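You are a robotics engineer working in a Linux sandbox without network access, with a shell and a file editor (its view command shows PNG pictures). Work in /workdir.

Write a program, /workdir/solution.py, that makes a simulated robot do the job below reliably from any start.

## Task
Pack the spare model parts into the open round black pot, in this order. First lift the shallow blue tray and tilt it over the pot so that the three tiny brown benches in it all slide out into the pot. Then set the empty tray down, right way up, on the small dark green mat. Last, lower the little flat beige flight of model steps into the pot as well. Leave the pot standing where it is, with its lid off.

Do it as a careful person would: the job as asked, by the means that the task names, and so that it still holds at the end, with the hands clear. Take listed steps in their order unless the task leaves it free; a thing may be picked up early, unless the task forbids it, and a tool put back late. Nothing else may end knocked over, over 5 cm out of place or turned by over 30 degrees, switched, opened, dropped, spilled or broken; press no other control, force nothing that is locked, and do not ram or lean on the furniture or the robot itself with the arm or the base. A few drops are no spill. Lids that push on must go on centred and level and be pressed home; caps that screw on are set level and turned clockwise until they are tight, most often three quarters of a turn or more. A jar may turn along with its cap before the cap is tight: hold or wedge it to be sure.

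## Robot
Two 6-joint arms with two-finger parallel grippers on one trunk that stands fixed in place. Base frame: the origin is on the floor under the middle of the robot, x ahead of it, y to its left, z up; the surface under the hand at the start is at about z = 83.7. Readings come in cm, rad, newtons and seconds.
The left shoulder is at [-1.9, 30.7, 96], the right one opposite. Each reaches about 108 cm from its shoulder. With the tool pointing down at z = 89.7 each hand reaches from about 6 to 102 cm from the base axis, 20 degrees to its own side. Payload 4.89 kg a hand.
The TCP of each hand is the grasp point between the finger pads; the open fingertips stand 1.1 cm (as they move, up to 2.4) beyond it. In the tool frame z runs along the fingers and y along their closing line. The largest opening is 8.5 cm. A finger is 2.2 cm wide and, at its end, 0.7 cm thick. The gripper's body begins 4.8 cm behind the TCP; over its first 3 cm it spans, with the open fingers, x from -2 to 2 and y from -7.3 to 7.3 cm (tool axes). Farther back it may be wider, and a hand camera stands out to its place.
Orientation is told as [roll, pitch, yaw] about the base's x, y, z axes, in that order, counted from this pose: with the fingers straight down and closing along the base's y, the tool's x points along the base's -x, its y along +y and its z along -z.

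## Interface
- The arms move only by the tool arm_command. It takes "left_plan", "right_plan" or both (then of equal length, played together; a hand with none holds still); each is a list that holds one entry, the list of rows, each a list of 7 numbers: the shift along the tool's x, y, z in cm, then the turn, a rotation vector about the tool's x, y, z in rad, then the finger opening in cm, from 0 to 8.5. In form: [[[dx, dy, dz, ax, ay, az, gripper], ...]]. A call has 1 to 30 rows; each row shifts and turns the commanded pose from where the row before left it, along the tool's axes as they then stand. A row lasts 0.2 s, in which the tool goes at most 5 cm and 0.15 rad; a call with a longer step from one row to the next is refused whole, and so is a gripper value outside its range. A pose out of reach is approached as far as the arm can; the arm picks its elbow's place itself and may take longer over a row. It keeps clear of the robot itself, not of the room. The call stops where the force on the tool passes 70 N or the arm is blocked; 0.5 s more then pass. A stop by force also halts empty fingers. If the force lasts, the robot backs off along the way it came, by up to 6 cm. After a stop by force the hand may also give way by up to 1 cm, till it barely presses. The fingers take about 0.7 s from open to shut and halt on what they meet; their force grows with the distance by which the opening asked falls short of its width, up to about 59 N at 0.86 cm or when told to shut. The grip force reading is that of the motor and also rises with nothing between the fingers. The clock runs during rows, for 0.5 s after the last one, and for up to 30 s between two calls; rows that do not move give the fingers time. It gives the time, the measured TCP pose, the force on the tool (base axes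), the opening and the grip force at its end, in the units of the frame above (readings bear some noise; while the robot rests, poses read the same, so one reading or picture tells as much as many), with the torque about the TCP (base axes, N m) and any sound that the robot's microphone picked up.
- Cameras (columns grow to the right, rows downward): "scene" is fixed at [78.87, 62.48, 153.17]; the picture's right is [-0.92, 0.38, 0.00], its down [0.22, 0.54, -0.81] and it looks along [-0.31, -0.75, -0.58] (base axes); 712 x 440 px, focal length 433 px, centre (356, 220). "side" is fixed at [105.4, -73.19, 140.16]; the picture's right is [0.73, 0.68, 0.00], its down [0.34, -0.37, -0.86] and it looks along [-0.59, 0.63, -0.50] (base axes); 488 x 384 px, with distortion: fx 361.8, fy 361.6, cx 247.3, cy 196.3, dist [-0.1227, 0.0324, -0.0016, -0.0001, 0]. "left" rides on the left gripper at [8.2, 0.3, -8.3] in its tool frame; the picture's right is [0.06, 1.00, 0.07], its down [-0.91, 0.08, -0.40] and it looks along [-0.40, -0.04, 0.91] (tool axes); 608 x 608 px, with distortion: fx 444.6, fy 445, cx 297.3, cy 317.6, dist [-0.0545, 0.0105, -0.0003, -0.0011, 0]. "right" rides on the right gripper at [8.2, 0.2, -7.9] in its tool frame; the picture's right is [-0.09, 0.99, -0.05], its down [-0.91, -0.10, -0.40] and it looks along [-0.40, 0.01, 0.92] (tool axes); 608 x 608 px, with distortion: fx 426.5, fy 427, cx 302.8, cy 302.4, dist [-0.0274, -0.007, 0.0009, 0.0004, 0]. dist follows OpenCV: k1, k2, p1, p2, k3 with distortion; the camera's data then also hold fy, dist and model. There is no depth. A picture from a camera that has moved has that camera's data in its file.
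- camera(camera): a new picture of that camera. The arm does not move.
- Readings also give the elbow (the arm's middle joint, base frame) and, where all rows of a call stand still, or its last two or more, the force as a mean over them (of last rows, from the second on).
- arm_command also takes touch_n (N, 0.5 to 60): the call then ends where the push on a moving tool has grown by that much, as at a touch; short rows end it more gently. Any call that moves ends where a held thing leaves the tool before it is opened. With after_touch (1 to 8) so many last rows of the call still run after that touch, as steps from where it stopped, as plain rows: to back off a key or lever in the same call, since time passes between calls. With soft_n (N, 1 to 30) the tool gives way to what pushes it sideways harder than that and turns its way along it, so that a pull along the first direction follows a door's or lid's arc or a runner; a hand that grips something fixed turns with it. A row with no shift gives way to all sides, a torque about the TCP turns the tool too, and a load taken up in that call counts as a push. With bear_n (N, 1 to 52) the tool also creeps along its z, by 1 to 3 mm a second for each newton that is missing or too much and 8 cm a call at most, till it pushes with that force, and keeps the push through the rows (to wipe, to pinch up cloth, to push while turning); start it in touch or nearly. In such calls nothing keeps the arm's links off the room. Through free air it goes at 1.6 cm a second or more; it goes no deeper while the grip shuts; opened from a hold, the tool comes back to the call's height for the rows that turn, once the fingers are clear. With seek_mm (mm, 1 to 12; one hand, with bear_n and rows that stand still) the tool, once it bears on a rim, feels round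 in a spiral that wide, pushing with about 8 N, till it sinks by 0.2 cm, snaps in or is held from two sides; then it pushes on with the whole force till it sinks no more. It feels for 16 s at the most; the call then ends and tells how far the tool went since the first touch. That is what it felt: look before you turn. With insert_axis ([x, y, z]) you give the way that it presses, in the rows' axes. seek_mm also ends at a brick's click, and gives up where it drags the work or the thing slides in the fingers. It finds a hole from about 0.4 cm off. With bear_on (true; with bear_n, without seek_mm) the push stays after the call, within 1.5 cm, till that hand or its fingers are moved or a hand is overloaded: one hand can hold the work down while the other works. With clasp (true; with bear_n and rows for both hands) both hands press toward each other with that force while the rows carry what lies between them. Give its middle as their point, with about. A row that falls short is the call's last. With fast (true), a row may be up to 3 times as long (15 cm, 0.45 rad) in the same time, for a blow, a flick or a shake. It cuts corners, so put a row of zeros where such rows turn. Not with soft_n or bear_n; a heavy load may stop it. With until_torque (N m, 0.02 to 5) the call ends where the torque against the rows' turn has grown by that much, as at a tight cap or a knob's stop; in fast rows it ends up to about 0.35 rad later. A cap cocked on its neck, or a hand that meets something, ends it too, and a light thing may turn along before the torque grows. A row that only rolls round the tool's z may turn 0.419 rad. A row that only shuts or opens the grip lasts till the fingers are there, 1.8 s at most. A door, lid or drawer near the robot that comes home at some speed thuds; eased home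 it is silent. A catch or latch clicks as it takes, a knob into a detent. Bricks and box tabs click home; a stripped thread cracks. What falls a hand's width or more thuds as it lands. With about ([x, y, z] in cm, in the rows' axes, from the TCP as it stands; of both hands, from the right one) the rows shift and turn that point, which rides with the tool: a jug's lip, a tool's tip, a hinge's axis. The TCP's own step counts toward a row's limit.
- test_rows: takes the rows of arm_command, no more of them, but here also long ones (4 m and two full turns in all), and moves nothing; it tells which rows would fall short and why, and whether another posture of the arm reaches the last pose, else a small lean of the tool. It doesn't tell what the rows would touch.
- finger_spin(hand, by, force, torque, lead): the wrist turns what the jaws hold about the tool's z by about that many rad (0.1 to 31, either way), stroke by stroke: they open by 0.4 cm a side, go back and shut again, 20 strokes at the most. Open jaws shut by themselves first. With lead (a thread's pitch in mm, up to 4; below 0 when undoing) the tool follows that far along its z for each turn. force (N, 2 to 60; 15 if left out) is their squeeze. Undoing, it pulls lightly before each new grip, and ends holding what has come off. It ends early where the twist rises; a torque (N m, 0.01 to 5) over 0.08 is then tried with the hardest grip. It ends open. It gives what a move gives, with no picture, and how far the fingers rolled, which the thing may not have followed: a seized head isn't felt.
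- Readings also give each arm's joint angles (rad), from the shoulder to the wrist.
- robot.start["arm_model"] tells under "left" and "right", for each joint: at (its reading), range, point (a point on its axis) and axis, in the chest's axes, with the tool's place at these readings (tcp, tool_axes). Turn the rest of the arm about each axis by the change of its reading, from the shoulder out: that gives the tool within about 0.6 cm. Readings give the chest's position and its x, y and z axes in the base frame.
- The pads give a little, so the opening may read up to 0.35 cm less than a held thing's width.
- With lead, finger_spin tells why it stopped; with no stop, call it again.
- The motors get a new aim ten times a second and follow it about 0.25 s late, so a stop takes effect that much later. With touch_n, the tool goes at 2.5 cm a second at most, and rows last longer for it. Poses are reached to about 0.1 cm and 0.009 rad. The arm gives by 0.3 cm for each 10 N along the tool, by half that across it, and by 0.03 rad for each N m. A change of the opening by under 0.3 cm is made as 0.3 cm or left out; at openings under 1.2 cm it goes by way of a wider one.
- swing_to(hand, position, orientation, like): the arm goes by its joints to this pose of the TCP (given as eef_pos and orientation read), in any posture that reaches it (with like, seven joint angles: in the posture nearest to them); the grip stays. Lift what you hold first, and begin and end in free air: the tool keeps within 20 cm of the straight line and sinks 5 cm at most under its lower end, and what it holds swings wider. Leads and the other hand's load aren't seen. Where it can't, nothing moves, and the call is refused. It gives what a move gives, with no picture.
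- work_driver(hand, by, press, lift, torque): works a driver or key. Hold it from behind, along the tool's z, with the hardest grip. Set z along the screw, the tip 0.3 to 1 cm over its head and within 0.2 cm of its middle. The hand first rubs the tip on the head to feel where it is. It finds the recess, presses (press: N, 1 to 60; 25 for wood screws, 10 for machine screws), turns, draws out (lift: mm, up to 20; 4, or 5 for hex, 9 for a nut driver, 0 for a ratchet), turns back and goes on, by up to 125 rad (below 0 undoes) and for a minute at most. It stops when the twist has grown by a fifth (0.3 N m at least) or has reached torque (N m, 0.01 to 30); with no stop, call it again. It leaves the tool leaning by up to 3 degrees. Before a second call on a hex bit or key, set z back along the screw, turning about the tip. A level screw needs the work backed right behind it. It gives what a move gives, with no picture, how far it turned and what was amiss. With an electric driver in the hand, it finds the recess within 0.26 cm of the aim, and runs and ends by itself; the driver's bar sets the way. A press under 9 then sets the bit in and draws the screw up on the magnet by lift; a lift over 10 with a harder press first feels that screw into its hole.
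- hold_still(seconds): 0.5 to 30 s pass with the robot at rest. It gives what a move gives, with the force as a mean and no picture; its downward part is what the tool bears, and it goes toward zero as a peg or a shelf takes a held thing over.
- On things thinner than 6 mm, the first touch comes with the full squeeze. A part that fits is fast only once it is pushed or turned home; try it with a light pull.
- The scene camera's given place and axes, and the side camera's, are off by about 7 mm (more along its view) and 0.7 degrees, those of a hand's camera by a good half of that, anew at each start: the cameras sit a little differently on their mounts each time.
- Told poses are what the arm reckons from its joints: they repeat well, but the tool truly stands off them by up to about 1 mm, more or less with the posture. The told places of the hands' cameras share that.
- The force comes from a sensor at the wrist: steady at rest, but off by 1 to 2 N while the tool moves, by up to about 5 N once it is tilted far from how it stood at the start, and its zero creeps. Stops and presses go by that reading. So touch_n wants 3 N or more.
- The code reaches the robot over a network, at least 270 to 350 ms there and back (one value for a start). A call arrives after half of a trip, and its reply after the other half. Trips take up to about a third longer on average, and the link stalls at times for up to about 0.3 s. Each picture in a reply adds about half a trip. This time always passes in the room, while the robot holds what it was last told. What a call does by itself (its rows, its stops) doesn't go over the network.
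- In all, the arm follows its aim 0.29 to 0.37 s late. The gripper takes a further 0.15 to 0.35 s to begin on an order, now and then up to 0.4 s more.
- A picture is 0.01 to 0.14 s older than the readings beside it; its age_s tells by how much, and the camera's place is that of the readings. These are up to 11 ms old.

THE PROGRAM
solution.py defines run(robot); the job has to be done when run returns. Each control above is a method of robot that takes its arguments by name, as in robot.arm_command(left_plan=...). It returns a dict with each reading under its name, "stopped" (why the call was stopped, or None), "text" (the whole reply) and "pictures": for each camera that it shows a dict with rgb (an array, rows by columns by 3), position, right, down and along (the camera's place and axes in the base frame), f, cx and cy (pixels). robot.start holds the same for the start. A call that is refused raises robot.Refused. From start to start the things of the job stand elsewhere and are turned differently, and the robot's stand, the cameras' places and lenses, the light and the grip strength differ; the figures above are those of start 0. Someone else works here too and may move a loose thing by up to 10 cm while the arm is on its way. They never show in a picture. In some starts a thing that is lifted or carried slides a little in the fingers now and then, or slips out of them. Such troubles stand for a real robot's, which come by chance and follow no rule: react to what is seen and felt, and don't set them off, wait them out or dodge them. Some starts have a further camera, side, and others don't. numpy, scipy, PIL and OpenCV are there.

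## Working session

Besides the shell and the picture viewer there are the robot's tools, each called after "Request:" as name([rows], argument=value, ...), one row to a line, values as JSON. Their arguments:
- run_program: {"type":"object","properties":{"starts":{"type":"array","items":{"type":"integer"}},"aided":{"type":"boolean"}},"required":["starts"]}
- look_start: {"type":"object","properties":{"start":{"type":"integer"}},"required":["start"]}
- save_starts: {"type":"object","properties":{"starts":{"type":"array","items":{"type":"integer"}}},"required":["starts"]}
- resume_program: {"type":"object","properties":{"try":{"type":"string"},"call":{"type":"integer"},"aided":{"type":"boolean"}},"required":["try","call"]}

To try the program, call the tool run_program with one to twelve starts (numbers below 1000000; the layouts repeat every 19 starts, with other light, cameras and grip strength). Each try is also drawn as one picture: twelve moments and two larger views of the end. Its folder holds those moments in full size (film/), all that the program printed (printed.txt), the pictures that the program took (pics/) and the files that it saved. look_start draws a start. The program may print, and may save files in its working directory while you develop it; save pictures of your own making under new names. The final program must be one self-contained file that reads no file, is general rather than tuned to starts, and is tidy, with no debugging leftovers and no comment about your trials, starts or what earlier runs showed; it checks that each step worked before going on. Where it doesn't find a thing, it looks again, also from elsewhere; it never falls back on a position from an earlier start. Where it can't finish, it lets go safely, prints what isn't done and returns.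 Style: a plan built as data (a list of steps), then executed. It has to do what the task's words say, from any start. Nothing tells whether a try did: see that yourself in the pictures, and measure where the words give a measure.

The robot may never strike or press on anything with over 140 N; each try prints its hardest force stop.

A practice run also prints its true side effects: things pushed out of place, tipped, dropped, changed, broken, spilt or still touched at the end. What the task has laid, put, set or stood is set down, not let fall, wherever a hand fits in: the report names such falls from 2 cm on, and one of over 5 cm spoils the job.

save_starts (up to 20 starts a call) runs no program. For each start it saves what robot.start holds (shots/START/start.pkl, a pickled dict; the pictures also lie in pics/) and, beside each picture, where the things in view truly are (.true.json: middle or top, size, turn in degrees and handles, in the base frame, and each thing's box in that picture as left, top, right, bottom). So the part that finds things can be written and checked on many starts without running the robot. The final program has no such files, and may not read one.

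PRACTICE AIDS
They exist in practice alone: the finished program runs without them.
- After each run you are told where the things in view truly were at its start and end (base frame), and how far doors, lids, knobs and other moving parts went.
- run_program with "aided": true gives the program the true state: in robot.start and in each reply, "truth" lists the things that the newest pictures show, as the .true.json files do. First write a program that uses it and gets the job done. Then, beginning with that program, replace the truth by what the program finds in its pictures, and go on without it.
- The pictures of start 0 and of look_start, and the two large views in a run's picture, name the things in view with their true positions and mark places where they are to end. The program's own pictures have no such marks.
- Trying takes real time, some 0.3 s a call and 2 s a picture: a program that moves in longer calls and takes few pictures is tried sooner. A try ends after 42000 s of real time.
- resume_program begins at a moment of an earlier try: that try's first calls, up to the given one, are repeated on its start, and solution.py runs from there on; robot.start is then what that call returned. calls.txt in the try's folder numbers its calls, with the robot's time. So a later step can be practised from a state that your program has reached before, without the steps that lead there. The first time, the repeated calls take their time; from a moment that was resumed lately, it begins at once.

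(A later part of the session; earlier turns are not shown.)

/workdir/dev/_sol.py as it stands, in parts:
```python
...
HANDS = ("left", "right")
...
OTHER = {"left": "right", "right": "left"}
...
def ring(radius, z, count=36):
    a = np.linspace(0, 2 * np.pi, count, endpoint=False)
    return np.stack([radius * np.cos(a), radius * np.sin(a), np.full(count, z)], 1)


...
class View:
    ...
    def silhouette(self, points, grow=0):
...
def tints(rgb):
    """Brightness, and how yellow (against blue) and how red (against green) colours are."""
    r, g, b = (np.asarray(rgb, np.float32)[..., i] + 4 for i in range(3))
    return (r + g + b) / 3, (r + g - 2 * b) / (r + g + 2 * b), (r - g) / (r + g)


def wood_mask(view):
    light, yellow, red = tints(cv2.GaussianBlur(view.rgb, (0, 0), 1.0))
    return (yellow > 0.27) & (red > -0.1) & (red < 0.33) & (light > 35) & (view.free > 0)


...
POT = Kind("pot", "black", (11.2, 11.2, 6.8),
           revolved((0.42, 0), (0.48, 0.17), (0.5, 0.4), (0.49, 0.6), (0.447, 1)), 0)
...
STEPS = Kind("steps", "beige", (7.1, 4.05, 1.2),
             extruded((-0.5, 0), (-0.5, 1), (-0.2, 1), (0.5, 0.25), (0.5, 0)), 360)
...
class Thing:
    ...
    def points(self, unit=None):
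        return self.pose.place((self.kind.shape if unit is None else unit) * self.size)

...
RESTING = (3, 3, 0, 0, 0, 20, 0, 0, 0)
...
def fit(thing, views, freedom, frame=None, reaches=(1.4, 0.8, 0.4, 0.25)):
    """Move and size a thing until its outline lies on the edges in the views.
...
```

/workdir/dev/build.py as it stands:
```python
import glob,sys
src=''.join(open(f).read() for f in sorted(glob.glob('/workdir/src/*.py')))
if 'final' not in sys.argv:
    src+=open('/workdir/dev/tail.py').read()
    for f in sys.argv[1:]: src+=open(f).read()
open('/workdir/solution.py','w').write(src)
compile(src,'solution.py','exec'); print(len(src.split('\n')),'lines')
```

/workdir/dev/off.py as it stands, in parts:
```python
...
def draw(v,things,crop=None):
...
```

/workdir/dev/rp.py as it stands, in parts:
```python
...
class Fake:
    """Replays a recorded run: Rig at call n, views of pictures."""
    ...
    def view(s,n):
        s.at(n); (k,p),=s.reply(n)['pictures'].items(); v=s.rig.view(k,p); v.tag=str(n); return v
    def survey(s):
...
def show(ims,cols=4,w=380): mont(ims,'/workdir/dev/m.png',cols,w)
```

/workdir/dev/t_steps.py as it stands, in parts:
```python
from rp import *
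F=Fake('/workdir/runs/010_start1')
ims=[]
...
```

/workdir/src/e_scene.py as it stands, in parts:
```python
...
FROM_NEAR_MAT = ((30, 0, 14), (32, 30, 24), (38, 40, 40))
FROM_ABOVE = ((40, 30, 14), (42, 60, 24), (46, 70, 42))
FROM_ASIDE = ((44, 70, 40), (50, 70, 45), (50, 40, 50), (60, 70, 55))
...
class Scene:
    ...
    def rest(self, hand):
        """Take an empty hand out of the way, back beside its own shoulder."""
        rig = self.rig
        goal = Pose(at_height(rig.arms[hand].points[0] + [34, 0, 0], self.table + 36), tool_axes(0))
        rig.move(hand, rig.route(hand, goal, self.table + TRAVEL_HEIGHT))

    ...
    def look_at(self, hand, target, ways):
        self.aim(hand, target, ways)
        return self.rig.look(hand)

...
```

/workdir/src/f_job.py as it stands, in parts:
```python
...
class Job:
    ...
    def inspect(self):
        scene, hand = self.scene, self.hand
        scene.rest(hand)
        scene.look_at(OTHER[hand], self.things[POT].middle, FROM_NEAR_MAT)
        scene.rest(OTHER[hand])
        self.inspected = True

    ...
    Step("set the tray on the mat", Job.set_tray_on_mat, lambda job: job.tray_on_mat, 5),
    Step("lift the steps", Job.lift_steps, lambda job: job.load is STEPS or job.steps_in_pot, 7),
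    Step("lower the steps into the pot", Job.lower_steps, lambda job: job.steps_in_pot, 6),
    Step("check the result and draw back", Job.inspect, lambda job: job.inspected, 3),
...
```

```bash
cd /workdir
python3 - <<'E'
import re
p='/workdir/src/f_job.py'; s=open(p).read()
s=s.replace('''        scene.rest(hand)
        scene.look_at(OTHER[hand], self.things[POT].middle, FROM_NEAR_MAT)
        scene.rest(OTHER[hand])
''','''        scene.look_at(hand, self.things[POT].top, FROM_OVERHEAD)
        scene.rest(hand)
        scene.rest(OTHER[hand])
''')
s=s.replace("job.steps_in_pot, 7)","job.steps_in_pot, 14)").replace("job.steps_in_pot, 6)","job.steps_in_pot, 12)")
open(p,'w').write(s)
p='/workdir/src/e_scene.py'; s=open(p).read()
s=s.replace("FROM_ABOVE = ","FROM_OVERHEAD = ((24, 0, 3), (26, 20, 12), (28, 40, 22))\nFROM_ABOVE = ")
open(p,'w').write(s)
E
python3 dev/build.py
```

```text
1465 lines
```

Request:
run_program(starts=[21])

```text
start 21: the program ran to its end; ended at 182 s after 93 calls; force stops 0; side effects: none; picture: runs/012_start21/film.png
truly, at the start (base frame, cm): parts tray middle [58.2, -0.6, 76.6], turned -88.0 degrees; airbrush cleaning pot middle [52.0, -27.1, 78.5], turned 82.0 degrees; model waiting bench middle [56.9, -0.7, 76.3], turned -88.0 degrees; model waiting bench middle [59.6, -0.6, 76.3], turned -88.0 degrees; model waiting bench middle [58.3, -0.6, 76.3], turned -88.0 degrees; small craft mat middle [77.8, -6.8, 75.7], turned -88.0 degrees; model entrance steps middle [49.3, 35.3, 75.9], turned 67.0 degrees; cleaning pot lid middle [61.8, -39.6, 79.5], turned -88.0 degrees
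truly, at the end (base frame, cm): parts tray middle [78.0, -6.7, 76.9], turned -88.0 degrees; airbrush cleaning pot middle [52.0, -27.1, 78.5], turned 82.0 degrees; model waiting bench middle [51.4, -29.7, 76.0], turned -75.0 degrees; model waiting bench middle [50.9, -28.0, 76.0], turned -176.0 degrees; model waiting bench middle [51.0, -23.9, 76.3], turned 177.0 degrees; small craft mat middle [77.8, -6.8, 75.7], turned -88.0 degrees; model entrance steps middle [49.7, -26.5, 77.2], turned -50.0 degrees; cleaning pot lid middle [61.8, -39.6, 79.5], turned -88.0 degrees
truly, parts that move: magnifier wing nut turns from -180 (shut) to 90 (open) degrees: 0 at the start, 0 to 0 on the way, 0 at the end; magnifier turns from -5 (shut) to 95 (open) degrees: -0.2 at the start, -0.2 to -0.2 on the way, -0.2 at the end; spare-clamp wing nut turns from -180 (shut) to 90 (open) degrees: 0 at the start, 0 to 0 on the way, 0 at the end; spare clamp pin turns from -50 (shut) to 50 (open) degrees: -0 at the start, -0 to -0 on the way, -0 at the end; stand cross bar turns from -60 (shut) to 60 (open) degrees: 0 at the start, 0 to 0 on the way, 0 at the end; bar wing nut turns from -180 (shut) to 90 (open) degrees: 0 at the start, 0 to 0 on the way, 0 at the end; clip arm turns from -60 (shut) to 60 (open) degrees: -0 at the start, -0 to -0 on the way, -0 at the end; clip wing nut turns from -180 (shut) to 90 (open) degrees: 0 at the start, 0 to 0 on the way, 0 at the end
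done
```

Request:
run_program(starts=[22,23,24,25,26,28,29,30])

```text
start 22: the program ran to its end; ended at 175 s after 93 calls; force stops 0; side effects: none; picture: runs/013_start22/film.png
truly, at the start (base frame, cm): parts tray middle [60.0, 5.2, 85.5], turned -85.0 degrees; airbrush cleaning pot middle [56.7, -11.5, 87.8], turned -72.0 degrees; model waiting bench middle [58.5, 5.1, 85.2], turned -85.0 degrees; model waiting bench middle [61.5, 5.4, 85.2], turned -85.0 degrees; model waiting bench middle [60.0, 5.2, 85.2], turned -85.0 degrees; small craft mat middle [82.8, -0.7, 84.5], turned -85.0 degrees; model entrance steps middle [60.6, 17.4, 84.8], turned -84.0 degrees; magnifier middle [83.2, 16.2, 90.1], turned to -0.2 degrees (shut -5.0, open 95.0)
truly, at the end (base frame, cm): parts tray middle [82.6, -0.8, 85.9], turned -85.0 degrees; airbrush cleaning pot middle [56.8, -11.6, 87.8], turned -72.0 degrees; model waiting bench middle [58.3, -9.3, 84.8], turned -137.0 degrees; model waiting bench middle [57.3, -14.0, 85.0], turned -111.0 degrees; model waiting bench middle [55.2, -10.1, 84.9], turned 21.0 degrees; small craft mat middle [82.8, -0.7, 84.5], turned -85.0 degrees; model entrance steps middle [58.5, -11.1, 85.9], turned -32.0 degrees; cleaning pot lid middle [66.3, -39.3, 89.0], turned -85.0 degrees
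truly, parts that move: magnifier turns from -5 (shut) to 95 (open) degrees: -0.2 at the start, -0.3 to -0.2 on the way, -0.3 at the end; magnifier wing nut turns from -180 (shut) to 90 (open) degrees: 0 at the start, 0 to 0 on the way, 0 at the end; spare-clamp wing nut turns from -180 (shut) to 90 (open) degrees: 0 at the start, 0 to 0 on the way, 0 at the end; spare clamp pin turns from -50 (shut) to 50 (open) degrees: -0 at the start, -0 to -0 on the way, -0 at the end; stand cross bar turns from -60 (shut) to 60 (open) degrees: 0 at the start, 0 to 0 on the way, 0 at the end; clip wing nut turns from -180 (shut) to 90 (open) degrees: 0 at the start, 0 to 0 on the way, 0 at the end; clip arm turns from -60 (shut) to 60 (open) degrees: -0 at the start, -0 to -0 on the way, -0 at the end; crocodile clip turns from 0 (shut) to 26 (open) degrees: -0.1 at the start, -0.1 to -0.1 on the way, -0.1 at the end
done

start 23: the program ran to its end; ended at 179 s after 93 calls; force stops 0; side effects: none; picture: runs/013_start23/film.png
truly, at the start (base frame, cm): parts tray middle [57.3, 1.7, 85.6], turned -84.0 degrees; airbrush cleaning pot middle [60.0, -22.3, 87.8], turned 136.0 degrees; model waiting bench middle [55.8, 1.5, 85.3], turned -84.0 degrees; model waiting bench middle [58.8, 1.9, 85.3], turned -84.0 degrees; model waiting bench middle [57.3, 1.7, 85.3], turned -84.0 degrees; small craft mat middle [80.4, -3.6, 84.6], turned -84.0 degrees; model entrance steps middle [45.0, 19.3, 84.9], turned -152.0 degrees; cleaning pot lid middle [64.9, -42.9, 89.0], turned -84.0 degrees
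truly, at the end (base frame, cm): parts tray middle [80.1, -3.9, 86.1], turned -83.0 degrees; airbrush cleaning pot middle [60.0, -22.3, 87.8], turned 136.0 degrees; model waiting bench middle [56.6, -26.6, 85.1], turned -147.0 degrees; model waiting bench middle [55.0, -25.3, 84.9], turned 95.0 degrees; model waiting bench middle [57.2, -27.2, 85.5], turned 149.0 degrees; small craft mat middle [80.4, -3.6, 84.5], turned -84.0 degrees; model entrance steps middle [58.7, -23.5, 85.3], turned 137.0 degrees; cleaning pot lid middle [64.9, -42.9, 89.0], turned -84.0 degrees
truly, parts that move: magnifier turns from -5 (shut) to 95 (open) degrees: -0.2 at the start, -0.4 to -0.2 on the way, -0.4 at the end; magnifier wing nut turns from -180 (shut) to 90 (open) degrees: 0 at the start, 0 to 0 on the way, 0 at the end; spare-clamp wing nut turns from -180 (shut) to 90 (open) degrees: 0 at the start, 0 to 0 on the way, 0 at the end; spare clamp pin turns from -50 (shut) to 50 (open) degrees: -0 at the start, -0 to -0 on the way, -0 at the end; stand cross bar turns from -60 (shut) to 60 (open) degrees: 0 at the start, 0 to 0 on the way, 0 at the end; bar wing nut turns from -180 (shut) to 90 (open) degrees: 0 at the start, 0 to 0 on the way, 0 at the end; clip wing nut turns from -180 (shut) to 90 (open) degrees: 0 at the start, 0 to 0 on the way, 0 at the end; clip arm turns from -60 (shut) to 60 (open) degrees: -0 at the start, -0 to -0 on the way, -0 at the end
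done

start 24: the program ran to its end; ended at 235 s after 124 calls; force stops 0; side effects: none; picture: runs/013_start24/film.png
truly, at the start (base frame, cm): parts tray middle [54.9, -1.3, 83.6], turned -93.0 degrees; airbrush cleaning pot middle [48.3, -19.5, 85.8], turned -145.0 degrees; model waiting bench middle [53.5, -1.2, 83.2], turned -93.0 degrees; model waiting bench middle [56.4, -1.4, 83.2], turned -93.0 degrees; model waiting bench middle [54.9, -1.3, 83.2], turned -93.0 degrees; small craft mat middle [76.6, -9.9, 82.5], turned -93.0 degrees; model entrance steps middle [52.6, 23.8, 82.8], turned -34.0 degrees; cleaning pot lid middle [55.6, -45.7, 86.9], turned -93.0 degrees
truly, at the end (base frame, cm): parts tray middle [76.3, -9.8, 84.0], turned -92.0 degrees; airbrush cleaning pot middle [48.4, -19.8, 85.8], turned -144.0 degrees; model waiting bench middle [47.3, -24.8, 82.9], turned 137.0 degrees; model waiting bench middle [51.4, -19.6, 83.0], turned 57.0 degrees; model waiting bench middle [53.0, -20.8, 82.9], turned -74.0 degrees; small craft mat middle [76.6, -9.9, 82.5], turned -93.0 degrees; model entrance steps middle [48.7, -22.3, 83.3], turned -43.0 degrees; cleaning pot lid middle [55.6, -45.7, 86.9], turned -93.0 degrees
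truly, parts that move: magnifier turns from -5 (shut) to 95 (open) degrees: -0.1 at the start, -0.1 to -0.1 on the way, -0.1 at the end; magnifier wing nut turns from -180 (shut) to 90 (open) degrees: 0 at the start, 0 to 0 on the way, 0 at the end; spare-clamp wing nut turns from -180 (shut) to 90 (open) degrees: 0 at the start, 0 to 0 on the way, 0 at the end; spare clamp pin turns from -50 (shut) to 50 (open) degrees: -0 at the start, -0 to -0 on the way, -0 at the end; pliers handle turns from 0 (shut) to 50 (open) degrees: 34 at the start, 34 to 34 on the way, 34 at the end; stand cross bar turns from -60 (shut) to 60 (open) degrees: 0 at the start, 0 to 0 on the way, 0 at the end; bar wing nut turns from -180 (shut) to 90 (open) degrees: 0 at the start, 0 to 0 on the way, 0 at the end; clip wing nut turns from -180 (shut) to 90 (open) degrees: -0 at the start, -0 to -0 on the way, -0 at the end
lower the steps into the pot: it slipped out of the fingers
lower the steps into the pot: it slipped out of the fingers
done

start 25: the program ran to its end; ended at 178 s after 93 calls; force stops 0; side effects: none; picture: runs/013_start25/film.png
truly, at the start (base frame, cm): parts tray middle [54.7, 4.5, 84.5], turned -84.0 degrees; airbrush cleaning pot middle [50.3, -14.1, 86.7], turned -87.0 degrees; model waiting bench middle [53.2, 4.3, 84.1], turned -84.0 degrees; model waiting bench middle [56.2, 4.7, 84.1], turned -84.0 degrees; model waiting bench middle [54.7, 4.5, 84.1], turned -84.0 degrees; small craft mat middle [77.6, -0.8, 83.5], turned -84.0 degrees; model entrance steps middle [49.0, 34.0, 83.8], turned 153.0 degrees; magnifier middle [77.6, 16.0, 89.0], turned to -0.2 degrees (shut -5.0, open 95.0); cleaning pot lid middle [62.1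, -39.9, 87.9], turned -84.0 degrees; magnifier wing nut middle [83.6, 16.2, 92.3], turned to 0.0 degrees (shut -180.0, open 90.0); clip wing nut middle [86.3, 11.7, 93.2], turned to 0.0 degrees (shut -180.0, open 90.0); clip arm middle [88.3, 10.8, 96.0], turned to -0.0 degrees (shut -60.0, open 60.0); wired light strip middle [89.7, 10.1, 98.7], turned -91.0 degrees; spare-clamp wing nut middle [84.1, 25.7, 89.8], turned to -0.0 degrees (shut -180.0, open 90.0); spare clamp pin middle [83.0, 25.6, 88.6], turned to -0.0 degrees (shut -50.0, open 50.0); stand cross bar middle [86.0, 18.2, 91.2], turned to 0.0 degrees (shut -60.0, open 60.0)
truly, at the end (base frame, cm): parts tray middle [77.4, -1.0, 84.9], turned -84.0 degrees; airbrush cleaning pot middle [50.3, -14.2, 86.7], turned -86.0 degrees; model waiting bench middle [54.7, -16.6, 83.8], turned 99.0 degrees; model waiting bench middle [55.9, -16.5, 84.3], turned -123.0 degrees; model waiting bench middle [48.9, -15.1, 83.8], turned -45.0 degrees; small craft mat middle [77.6, -0.8, 83.4], turned -84.0 degrees; model entrance steps middle [52.4, -13.5, 84.7], turned 140.0 degrees; cleaning pot lid middle [62.1, -39.9, 87.9], turned -84.0 degrees
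truly, parts that move: magnifier turns from -5 (shut) to 95 (open) degrees: -0.2 at the start, -0.3 to -0.2 on the way, -0.3 at the end; magnifier wing nut turns from -180 (shut) to 90 (open) degrees: 0 at the start, 0 to 0 on the way, 0 at the end; clip wing nut turns from -180 (shut) to 90 (open) degrees: 0 at the start, 0 to 0 on the way, 0 at the end; clip arm turns from -60 (shut) to 60 (open) degrees: -0 at the start, -0 to -0 on the way, -0 at the end; spare-clamp wing nut turns from -180 (shut) to 90 (open) degrees: -0 at the start, -0 to -0 on the way, -0 at the end; spare clamp pin turns from -50 (shut) to 50 (open) degrees: -0 at the start, -0 to -0 on the way, -0 at the end; stand cross bar turns from -60 (shut) to 60 (open) degrees: 0 at the start, 0 to 0 on the way, 0 at the end; crocodile clip turns from 0 (shut) to 26 (open) degrees: -0 at the start, -0 to -0 on the way, -0 at the end
done

start 26: the program ran to its end; ended at 204 s after 108 calls; force stops 0; side effects: none; picture: runs/013_start26/film.png
truly, at the start (base frame, cm): parts tray middle [54.8, -8.2, 86.2], turned -97.0 degrees; airbrush cleaning pot middle [56.4, -31.0, 88.3], turned -138.0 degrees; model waiting bench middle [53.4, -8.0, 85.9], turned -97.0 degrees; model waiting bench middle [56.2, -8.3, 85.9], turned -97.0 degrees; model waiting bench middle [54.8, -8.2, 85.9], turned -97.0 degrees; small craft mat middle [75.3, -18.0, 85.2], turned -97.0 degrees; model entrance steps middle [52.0, 17.0, 85.5], turned 147.0 degrees
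truly, at the end (base frame, cm): parts tray middle [75.3, -18.1, 86.6], turned -97.0 degrees; airbrush cleaning pot middle [56.4, -31.0, 88.3], turned -138.0 degrees; model waiting bench middle [59.0, -36.1, 85.7], turned -173.0 degrees; model waiting bench middle [58.1, -29.2, 85.5], turned -149.0 degrees; model waiting bench middle [57.6, -31.7, 85.7], turned 80.0 degrees; small craft mat middle [75.3, -18.0, 85.2], turned -97.0 degrees; model entrance steps middle [57.0, -32.0, 86.6], turned 147.0 degrees; cleaning pot lid middle [52.5, -51.5, 89.5], turned -97.0 degrees
truly, parts that move: crocodile clip turns from 0 (shut) to 26 (open) degrees: -0.1 at the start, -0.1 to -0.1 on the way, -0.1 at the end; clip arm turns from -60 (shut) to 60 (open) degrees: -0 at the start, -0 to -0 on the way, -0 at the end; clip wing nut turns from -180 (shut) to 90 (open) degrees: 0 at the start, 0 to 0 on the way, 0 at the end; magnifier wing nut turns from -180 (shut) to 90 (open) degrees: 0 at the start, 0 to 0 on the way, 0 at the end; magnifier turns from -5 (shut) to 95 (open) degrees: -0.2 at the start, -0.3 to -0.2 on the way, -0.3 at the end; pliers handle turns from 0 (shut) to 50 (open) degrees: 34 at the start, 34 to 34 on the way, 34 at the end; spare-clamp wing nut turns from -180 (shut) to 90 (open) degrees: -0 at the start, -0 to -0 on the way, -0 at the end; spare clamp pin turns from -50 (shut) to 50 (open) degrees: -0 at the start, -0 to -0 on the way, -0 at the end
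lower the steps into the pot: it slipped out of the fingers
done

start 28: the program ran to its end; ended at 191 s after 103 calls; force stops 0; side effects: none; picture: runs/013_start28/film.png
truly, at the start (base frame, cm): parts tray middle [55.1, 0.8, 87.8], turned -90.0 degrees; airbrush cleaning pot middle [66.4, -29.5, 90.1], turned -93.0 degrees; model waiting bench middle [53.6, 0.8, 87.5], turned -90.0 degrees; model waiting bench middle [56.6, 0.8, 87.5], turned -90.0 degrees; model waiting bench middle [55.1, 0.8, 87.5], turned -90.0 degrees; small craft mat middle [77.2, -7.0, 86.8], turned -90.0 degrees; model entrance steps middle [66.9, 15.0, 87.1], turned -120.0 degrees
truly, at the end (base frame, cm): parts tray middle [76.9, -7.4, 88.3], turned -90.0 degrees; airbrush cleaning pot middle [66.5, -29.6, 90.1], turned -93.0 degrees; model waiting bench middle [65.3, -31.7, 87.2], turned -53.0 degrees; model waiting bench middle [65.6, -27.7, 87.3], turned -50.0 degrees; model waiting bench middle [67.4, -30.8, 87.2], turned -145.0 degrees; small craft mat middle [77.2, -7.0, 86.8], turned -90.0 degrees; model entrance steps middle [68.6, -30.0, 88.5], turned 135.0 degrees; cleaning pot lid middle [57.6, -43.7, 91.2], turned -90.0 degrees; pliers handle middle [86.8, -16.8, 89.5], turned to 34.0 degrees (shut 0.0, open 50.0); long-nose pliers middle [90.4, -17.5, 89.5], turned 63.0 degrees; yellow strip lead middle [89.9, -10.2, 95.1]; glass work board middle [98.6, -22.4, 87.9], turned -91.0 degrees; blue strip lead middle [88.1, -3.1, 91.4]; wired light strip middle [90.2, 2.5, 102.0], turned -97.0 degrees; clip arm middle [88.9, 3.4, 99.3], turned to -0.0 degrees (shut -60.0, open 60.0); crocodile clip middle [90.0, 3.1, 100.0], turned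 to -0.1 degrees (shut 0.0, open 26.0)
truly, parts that move: magnifier turns from -5 (shut) to 95 (open) degrees: -0.2 at the start, -0.3 to -0.2 on the way, -0.3 at the end; magnifier wing nut turns from -180 (shut) to 90 (open) degrees: -0 at the start, -0 to -0 on the way, -0 at the end; spare-clamp wing nut turns from -180 (shut) to 90 (open) degrees: 0 at the start, 0 to 0 on the way, 0 at the end; spare clamp pin turns from -50 (shut) to 50 (open) degrees: -0 at the start, -0 to -0 on the way, -0 at the end; stand cross bar turns from -60 (shut) to 60 (open) degrees: 0 at the start, 0 to 0 on the way, 0 at the end; clip arm turns from -60 (shut) to 60 (open) degrees: -0 at the start, -0 to -0 on the way, -0 at the end; clip wing nut turns from -180 (shut) to 90 (open) degrees: 0 at the start, 0 to 0 on the way, 0 at the end; crocodile clip turns from 0 (shut) to 26 (open) degrees: -0.1 at the start, -0.1 to -0.1 on the way, -0.1 at the end
lower the steps into the pot: the left hand fell short of its goal
check the result and draw back: the left hand fell short of its goal
check the result and draw back: the left hand fell short of its goal
check the result and draw back: the left hand fell short of its goal
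not done: check the result and draw back

start 29: the program ran to its end; ended at 175 s after 93 calls; force stops 0; side effects: none; picture: runs/013_start29/film.png
truly, at the start (base frame, cm): parts tray middle [61.2, 4.3, 88.0], turned -87.0 degrees; airbrush cleaning pot middle [64.4, -13.9, 90.3], turned -135.0 degrees; model waiting bench middle [59.7, 4.2, 87.7], turned -87.0 degrees; model waiting bench middle [62.7, 4.4, 87.7], turned -87.0 degrees; model waiting bench middle [61.2, 4.3, 87.7], turned -87.0 degrees; small craft mat middle [84.1, -2.1, 87.0], turned -87.0 degrees; model entrance steps middle [73.8, 20.8, 87.3], turned -161.0 degrees
truly, at the end (base frame, cm): parts tray middle [83.8, -2.1, 88.6], turned -86.0 degrees; airbrush cleaning pot middle [64.4, -13.9, 90.3], turned -135.0 degrees; model waiting bench middle [62.1, -13.0, 87.5], turned -123.0 degrees; model waiting bench middle [64.6, -18.3, 87.4], turned -108.0 degrees; model waiting bench middle [67.2, -18.0, 87.4], turned 121.0 degrees; small craft mat middle [84.1, -2.1, 87.0], turned -87.0 degrees; model entrance steps middle [66.6, -14.9, 88.3], turned 152.0 degrees; cleaning pot lid middle [66.7, -40.8, 91.5], turned -87.0 degrees
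truly, parts that move: magnifier turns from -5 (shut) to 95 (open) degrees: -0.2 at the start, -0.4 to -0.2 on the way, -0.4 at the end; magnifier wing nut turns from -180 (shut) to 90 (open) degrees: 0 at the start, 0 to 0 on the way, 0 at the end; spare clamp pin turns from -50 (shut) to 50 (open) degrees: -0 at the start, -0 to -0 on the way, -0 at the end; spare-clamp wing nut turns from -180 (shut) to 90 (open) degrees: 0 at the start, 0 to 0 on the way, 0 at the end; stand cross bar turns from -60 (shut) to 60 (open) degrees: 0 at the start, 0 to 0 on the way, 0 at the end; clip wing nut turns from -180 (shut) to 90 (open) degrees: -0 at the start, -0 to -0 on the way, -0 at the end; bar wing nut turns from -180 (shut) to 90 (open) degrees: 0 at the start, 0 to 0 on the way, 0 at the end; clip arm turns from -60 (shut) to 60 (open) degrees: -0 at the start, -0 to -0 on the way, -0 at the end
done

start 30: the program ran to its end; ended at 193 s after 104 calls; force stops 0; side effects: none; picture: runs/013_start30/film.png
truly, at the start (base frame, cm): parts tray middle [65.8, -6.4, 76.4], turned -93.0 degrees; airbrush cleaning pot middle [69.8, -24.5, 78.4], turned -101.0 degrees; model waiting bench middle [64.5, -6.3, 76.2], turned -93.0 degrees; model waiting bench middle [67.1, -6.4, 76.2], turned -93.0 degrees; model waiting bench middle [65.8, -6.4, 76.2], turned -93.0 degrees; small craft mat middle [84.9, -14.0, 75.6], turned -93.0 degrees; model entrance steps middle [64.7, 26.7, 75.8], turned 134.0 degrees
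truly, at the end (base frame, cm): parts tray middle [84.9, -14.0, 76.8], turned -93.0 degrees; airbrush cleaning pot middle [70.0, -24.6, 78.4], turned -100.0 degrees; model waiting bench middle [73.5, -27.0, 75.9], turned -162.0 degrees; model waiting bench middle [71.3, -26.9, 75.9], turned 84.0 degrees; model waiting bench middle [72.3, -23.8, 76.0], turned -75.0 degrees; small craft mat middle [84.9, -14.0, 75.6], turned -93.0 degrees; model entrance steps middle [71.2, -24.3, 76.9], turned 141.0 degrees; cleaning pot lid middle [66.3, -45.5, 79.4], turned -93.0 degrees
truly, parts that move: clip arm turns from -60 (shut) to 60 (open) degrees: -0 at the start, -0 to -0 on the way, -0 at the end; crocodile clip turns from 0 (shut) to 26 (open) degrees: -0.1 at the start, -0.1 to -0.1 on the way, -0.1 at the end; magnifier turns from -5 (shut) to 95 (open) degrees: -0.1 at the start, -0.1 to -0.1 on the way, -0.1 at the end; clip wing nut turns from -180 (shut) to 90 (open) degrees: -0 at the start, -0 to -0 on the way, -0 at the end; spare-clamp wing nut turns from -180 (shut) to 90 (open) degrees: 0 at the start, 0 to 0 on the way, 0 at the end; magnifier wing nut turns from -180 (shut) to 90 (open) degrees: 0 at the start, 0 to 0 on the way, 0 at the end; spare clamp pin turns from -50 (shut) to 50 (open) degrees: -0 at the start, -0 to -0 on the way, -0 at the end; stand cross bar turns from -60 (shut) to 60 (open) degrees: 0 at the start, 0 to 0 on the way, 0 at the end
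lift the tray: it slipped out of the fingers
done
```

```bash
cd /workdir; ls runs/013_start28; for s in 24 26 30; do echo "--- $s"; grep -B3 -A0 "PRINT l" runs/013_start$s/log.txt | cut -c1-190; done; echo --- 28; sed -n '/== lower the steps/,$p' runs/013_start28/log.txt | cut -c1-330
```

```text
calls.pkl
calls.txt
film
film.png
log.txt
pics
printed.txt
solution.py
--- 24
 held moved [-0.1   0.06  0.16] 1.8deg steps p[52.45 23.85 86.06] yaw 146.2 tilt 1.8 size[7.3  4.13 1.26] sup 0.98 fill 0.99 seen 0.64
== lower the steps into the pot
   [75] t144 left 17 [54.84  6.53 94.51] [  0.  -0. -39.] F [0.  0.1 0. ] gap 3.33 eft hand): the held thing left the tool; t ['heard: thud']
PRINT lower the steps into the pot: it slipped out of the fingers
--
 held moved [ 0.01  0.   -0.05] 0.9deg steps p[51.96 10.27 85.96] yaw 153.8 tilt 2.0 size[7.3  4.13 1.26] sup 0.99 fill 0.99 seen 0.87
 update True pot p[ 49.42 -21.34  85.8 ] yaw 0.0 tilt 0.0 size[11.53 11.53  7.06] sup 1.00 fill 1.00 seen 1.00
   [94] t174 left 22 [53.08  0.77 97.4 ] [  0.  -8. -33.] F [-0.4  0.5  0.1] gap 3.12 eft hand): the held thing left the tool; t ['heard: thud']
PRINT lower the steps into the pot: it slipped out of the fingers
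--- 26
 held moved [0.   0.05 0.13] 1.4deg steps p[51.38 26.18 88.58] yaw -34.6 tilt 1.4 size[7.15 4.12 1.31] sup 1.00 fill 0.98 seen 0.67
== lower the steps into the pot
   [78] t143 left 21 [53.88 11.95 96.99] [  0.   0. -39.] F [ 0.   0.2 -0.2] gap 3.18 eft hand): the held thing left the tool; t ['heard: thud']
PRINT lower the steps into the pot: it slipped out of the fingers
--- 30
   [23] t42 left 1 [64.27 -0.52 78.27] [ -0. -46.  -3.] F [1.1 0.5 0.8] gap 2.0  
   [24] t44 left 2 [64.28 -0.53 78.28] [ -0. -46.  -3.] F [1.1 0.2 0.6] gap 0.3  
   [25] t46 left 7 [64.24 -0.49 84.83] [ -0. -46.  -3.] F [0.4 0.7 0.6] gap 0.0 ft hand): the held thing left the tool; th 
PRINT lift the tray: it slipped out of the fingers
--- 28
== lower the steps into the pot
   [75] t145 left 25 [55.27  0.7  98.55] [  0.  -0. -40.] F [ 0.7  0.6 -0.4] gap 4.28  
   [77] t149 right 10 [ 62.61 -46.4  124.54] [  0. -22.  70.] F [0.6 0.7 0. ] gap 8.53  
   [78] pic right
   [79] pic left
 held moved [-0.04  0.03 -0.  ] 0.7deg steps p[53.23  2.35 97.26] yaw -38.5 tilt 4.2 size[7.37 4.06 1.25] sup 1.00 fill 0.99 seen 0.65
 update True pot p[ 68.47 -29.68  89.91] yaw 0.0 tilt 0.0 size[11.61 11.61  6.92] sup 0.86 fill 0.93 seen 1.00
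   [80] t154 left 19 [ 69.22 -30.27 101.21] [ -0. -33. -41.] F [0.7 0.5 2.7] gap 4.28  
   [81] pic right
   [82] pic left
 held moved [ 0.11 -0.09 -0.09] 8.6deg steps p[ 68.16 -29.4   98.62] yaw -38.4 tilt 33.0 size[7.37 4.06 1.25] sup 0.91 fill 1.00 seen 0.92
 update True pot p[ 68.53 -29.74  89.91] yaw 0.0 tilt 0.0 size[11.61 11.61  6.92] sup 0.59 fill 0.72 seen 1.52
   [83] t157 left 2 [ 69.26 -30.35  99.64] [  0. -28. -41.] F [0.8 0.2 2.9] gap 4.28  
   [84] t163 left 25 [ 69.26 -30.33  92.57] [  0. -28. -41.] F [0.9 0.1 4.3] gap 4.28 eft hand): the force on the tool changed b 
   [85] t166 left 12 [ 69.63 -30.64  91.73] [ -0. -16. -41.] F [-0.2  0.9  2.9] gap 4.28  
   [86] t168 left 4 [ 69.64 -30.66  91.71] [ -0. -16. -41.] F [0.5 0.2 3.9] gap 4.76  
   [87] t171 left 9 [ 69.55 -30.53  95.99] [ -0. -16. -41.] F [0.3 0.  1.3] gap 4.76  ['left hand out of reach, approached as far as the arm can: row 9 (row 9: joint 3 at its end (1 is at the shoulder); short by 0.6 cm and 0.0 rad)']
   [88] t172 left 4 [ 69.44 -30.45  96.83] [ -0. -17. -41.] F [0.3 0.4 1. ] gap 4.76  ['left hand out of reach, approached as far as the arm can: row 1 (row 1: joint 3 at its end (1 is at the shoulder); short by 1.0 cm and 0.0 rad)']
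PRINT lower the steps into the pot: the left hand fell short of its goal
   [89] t174 left 2 [ 69.44 -30.44  96.84] [ -0. -17. -41.] F [0.5 0.3 1.3] gap 5.24  
   [90] t175 left 3 [ 69.35 -30.3   97.97] [ -0. -17. -41.] F [0.6 0.2 0.8] gap 5.24  ['left hand out of reach, approached as far as the arm can: row 2 (row 2: joint 3 at its end (1 is at the shoulder); short by 1.3 cm and 0.0 rad)']
== check the result and draw back
   [91] pic left
   [92] t177 left 27 [ 69.19 -30.19  98.88] [ -0. -17. -41.] F [0.  0.2 1.2] gap 5.24  ['left hand out of reach, approached as far as the arm can: row 1 (row 1: joint 3 at its end (1 is at the shoulder); short by 1.9 cm and 0.0 rad)']
PRINT check the result and draw back: the left hand fell short of its goal
   [93] t179 left 2 [ 69.21 -30.22  98.9 ] [ -0. -17. -41.] F [0.6 0.1 1.4] gap 5.75  
   [94] t180 left 2 [ 69.   -29.98 100.4 ] [ -0. -17. -41.] F [0.6 0.  1.1] gap 5.75  
== check the result and draw back
   [95] pic left
   [96] t182 left 26 [ 69.   -29.99 100.39] [ -0. -17. -41.] F [ 0.3 -0.1  1.1] gap 5.75  ['left hand out of reach, approached as far as the arm can: row 1 (row 1: joint 3 at its end (1 is at the shoulder); short by 3.1 cm and 0.0 rad)']
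PRINT check the result and draw back: the left hand fell short of its goal
   [97] t184 left 2 [ 69.06 -30.01 100.38] [ -0. -17. -41.] F [0.5 0.2 0.8] gap 6.26  
   [98] t185 left 1 [ 68.99 -29.96 100.38] [ -0. -17. -41.] F [0.5 0.1 1.1] gap 6.26  
== check the result and draw back
   [99] pic left
   [100] t186 left 26 [ 68.83 -29.76 101.37] [ -0. -18. -41.] F [0.4 0.2 1.1] gap 6.26  ['left hand out of reach, approached as far as the arm can: row 1 (row 1: joint 3 at its end (1 is at the shoulder); short by 2.1 cm and 0.0 rad)']
PRINT check the result and draw back: the left hand fell short of its goal
   [101] t188 left 2 [ 68.82 -29.77 101.37] [ -0. -18. -41.] F [0.6 0.5 1.2] gap 6.77  
   [102] t189 left 1 [ 68.82 -29.77 101.37] [ -0. -18. -41.] F [0.4 0.3 1.1] gap 6.77  
   [103] t191 left 26 [ 68.74 -29.64 102.3 ] [ -1. -18. -41.] F [0.1 0.6 1.1] gap 6.77  ['left hand out of reach, approached as far as the arm can: row 1 (row 1: joint 3 at its end (1 is at the shoulder); short by 1.1 cm and 0.0 rad)']
PRINT not done: check the result and draw back
cpu 8.41476917
```

```bash
cd /workdir/dev && cat > t_in.py <<'E'
from rp import *
ims=[]
for r in sorted(glob.glob('/workdir/runs/01[23]_*')):
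    if '28' in r: continue
    F=Fake(r); sc=F.survey(); n=list(F.files)[-1]; v=F.view(n); pot=sc.things[POT]
    p2=fit(pot,[v],RESTING)
    im=draw(v,[p2],pot); m=v.maps['beige']; w=copy.copy(v); w.rgb=np.dstack([m*255]*3).astype(np.uint8)
    mouth=v.silhouette(p2.points(ring(0.39,1)))&v.free
    print(r[-7:],'beige %.2f'%m[mouth>0].mean(),p2.middle-pot.middle,'sup %.2f fill %.2f seen %.2f'%(p2.support,p2.fill,p2.seen))
    ims+=[im,draw(w,[p2],pot)]
show(ims,4,330)
E
python3 t_in.py
```

```text
start21 beige 0.25 [-0.04 -0.26  0.  ] sup 1.00 fill 0.46 seen 1.00
start22 beige 0.27 [ 0.08 -0.16  0.  ] sup 1.00 fill 0.53 seen 1.00
start23 beige 0.15 [0.04 0.03 0.  ] sup 0.97 fill 0.73 seen 1.00
start24 beige 0.29 [ 0.06 -0.22  0.  ] sup 1.00 fill 0.70 seen 1.00
start25 beige 0.01 [-0.09 -0.03  0.  ] sup 1.00 fill 0.58 seen 1.00
start26 beige 0.25 [ 0.26 -0.02  0.  ] sup 0.72 fill 0.82 seen 0.88
start29 beige 0.32 [-0.01  0.06  0.  ] sup 0.96 fill 0.84 seen 1.00
start30 beige 0.27 [ 0.17 -0.24  0.  ] sup 0.95 fill 0.78 seen 1.00
```

View /workdir/dev/m.png

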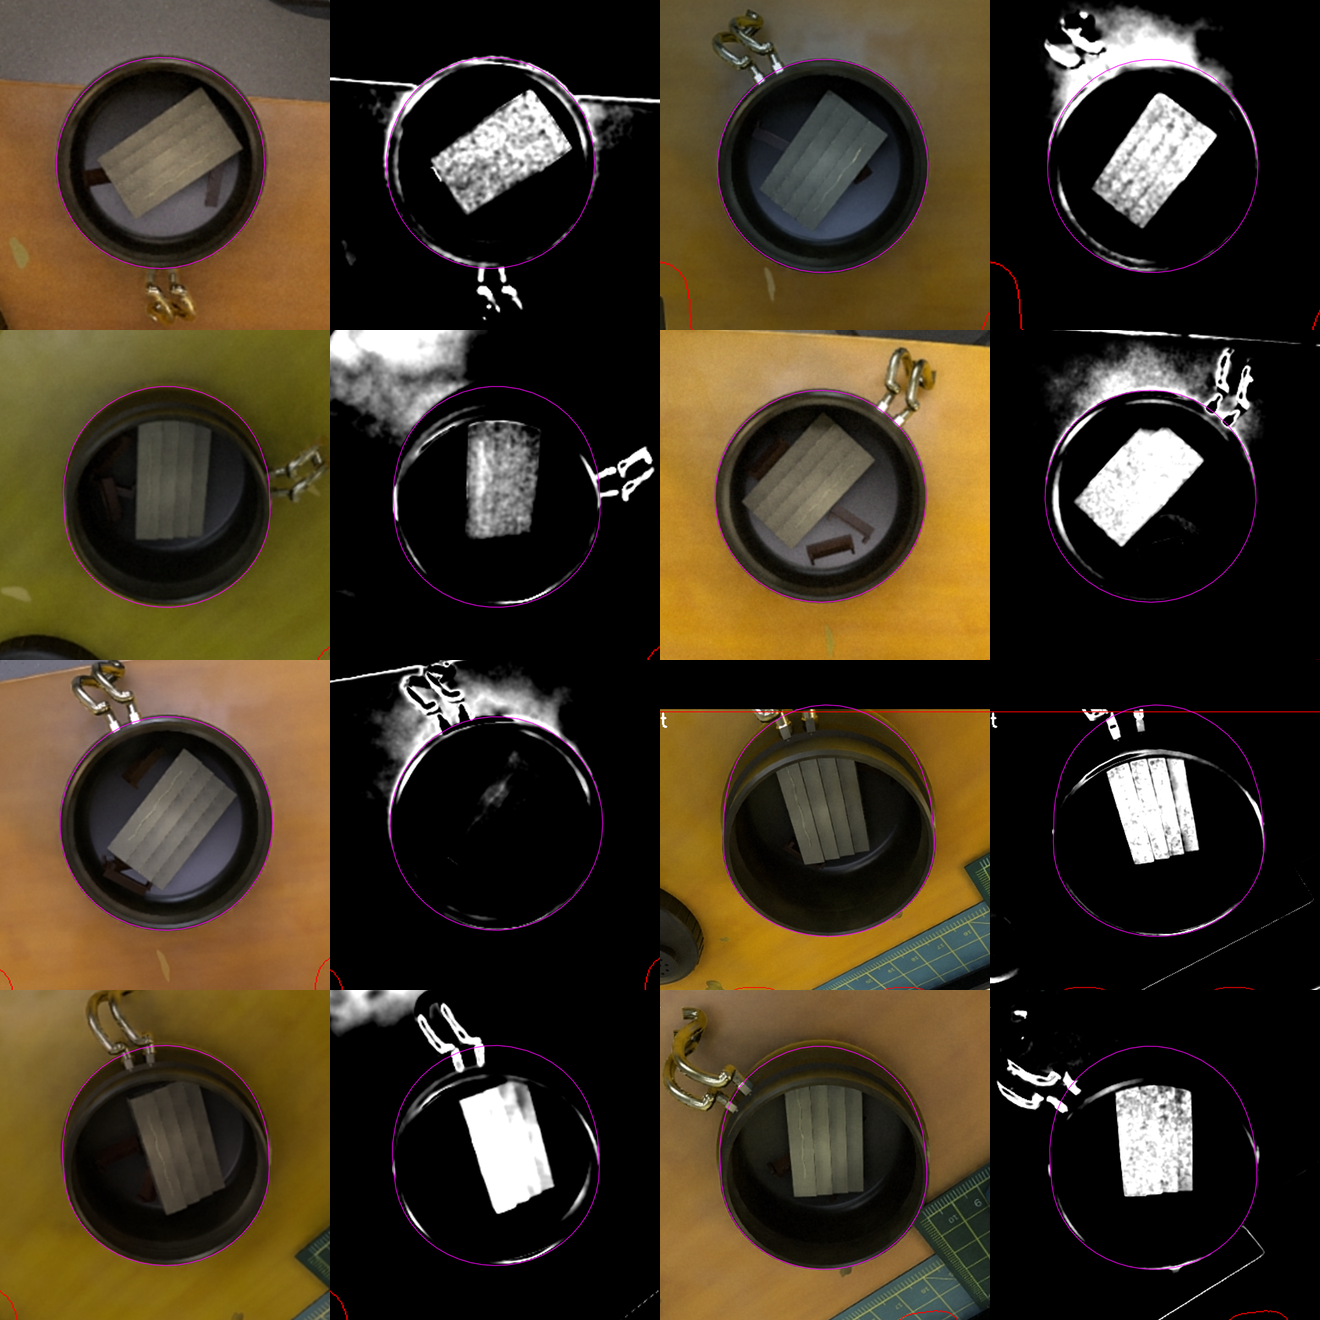

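```bash
cd /workdir/dev && cat > t_in.py <<'E'
from rp import *
def tn(F,v):
    rgb=cv2.GaussianBlur(v.rgb.astype(np.float32),(0,0),2.0)*F.rig.gains[v.name]; l,y,r=tints(rgb); return l/np.median(l[wood_mask(v)]),y,r
for r in sorted(glob.glob('/workdir/runs/01[23]_*'))+['/workdir/runs/010_start1','/workdir/runs/009_start8']:
    F=Fake(r); sc=F.survey(); st=sc.things[STEPS]; s=r[-7:]
    for h in HANDS:
        vals=[]
        for v in F.V:
            m=(v.silhouette(st.middle+0.6*(st.points()-st.middle))&v.free)>0
            if v.name==h and m.sum()>50: vals.append([np.median(a[m]) for a in tn(F,v)])
        if vals: s+=' %s min%s max%s'%(h[0],np.round(np.min(vals,0),3).tolist(),np.round(np.max(vals,0),3).tolist())
    import re
    print(re.sub(r'(\.\d{3})\d+',r'\1',s))
    if '28' in r or '/01' not in r or '010' in r: continue
    v=F.view(list(F.files)[-1]); pot=fit(sc.things[POT],[v],RESTING); l,y,rd=tn(F,v)
    mouth=(v.silhouette(pot.points(ring(0.37,1)))&v.free)>0
    b=mouth&(l>0.4)
    print('     in pot: bright share %.2f'%(b.sum()/mouth.sum()),'yellow hist',np.round(np.histogram(y[b],[-1,-.04,-.02,0,.02,.04,.06,.1,.2,1])[0]/mouth.sum(),2),'red %.3f'%np.median(rd[b&(y>.03)]))
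E
python3 t_in.py
```

```text
start21 l min[1.223, 0.120, 0.041] max[1.282, 0.157, 0.050]
     in pot: bright share 0.76 yellow hist [0.21 0.07 0.05 0.03 0.04 0.31 0.04 0.   0.  ] red 0.015
start22 l min[1.475, 0.097, 0.045] max[1.611, 0.108, 0.050] r min[1.799, 0.100, 0.037] max[1.799, 0.100, 0.037]
     in pot: bright share 0.65 yellow hist [0.22 0.03 0.02 0.02 0.03 0.31 0.02 0.   0.  ] red 0.016
start23 l min[1.534, 0.054, 0.041] max[1.664, 0.072, 0.046] r min[1.682, 0.104, 0.046] max[1.682, 0.104, 0.046]
     in pot: bright share 0.45 yellow hist [0.09 0.01 0.01 0.02 0.29 0.03 0.   0.   0.  ] red 0.026
start24 l min[1.139, 0.086, 0.045] max[1.231, 0.098, 0.048]
     in pot: bright share 0.63 yellow hist [0.18 0.05 0.02 0.02 0.03 0.29 0.03 0.   0.  ] red 0.034
start25 l min[1.210, 0.085, 0.046] max[1.325, 0.101, 0.048]
     in pot: bright share 0.58 yellow hist [0.22 0.02 0.15 0.17 0.02 0.   0.   0.   0.  ] red 0.013
start26 l min[1.243, 0.094, 0.048] max[1.440, 0.101, 0.050] r min[1.552, 0.070, 0.037] max[1.552, 0.070, 0.037]
     in pot: bright share 0.31 yellow hist [0.01 0.   0.   0.   0.   0.05 0.22 0.01 0.  ] red 0.022
start28 l min[1.320, 0.103, 0.052] max[1.475, 0.114, 0.056] r min[1.531, 0.061, 0.041] max[1.661, 0.068, 0.043]
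start29 l min[1.325, 0.096, 0.039] max[1.541, 0.101, 0.043] r min[1.506, 0.111, 0.043] max[1.506, 0.111, 0.043]
     in pot: bright share 0.40 yellow hist [0.   0.02 0.   0.   0.   0.01 0.35 0.01 0.  ] red 0.030
start30 l min[1.172, 0.109, 0.032] max[1.315, 0.137, 0.037] r min[1.202, 0.134, 0.037] max[1.202, 0.134, 0.037]
     in pot: bright share 0.32 yellow hist [0.   0.   0.   0.   0.   0.   0.31 0.01 0.  ] red 0.017
_start1 l min[1.383, 0.086, 0.048] max[1.432, 0.098, 0.052]
_start8 l min[1.190, 0.118, 0.035] max[1.386, 0.155, 0.046] r min[1.233, 0.158, 0.043] max[1.233, 0.158, 0.043]
```

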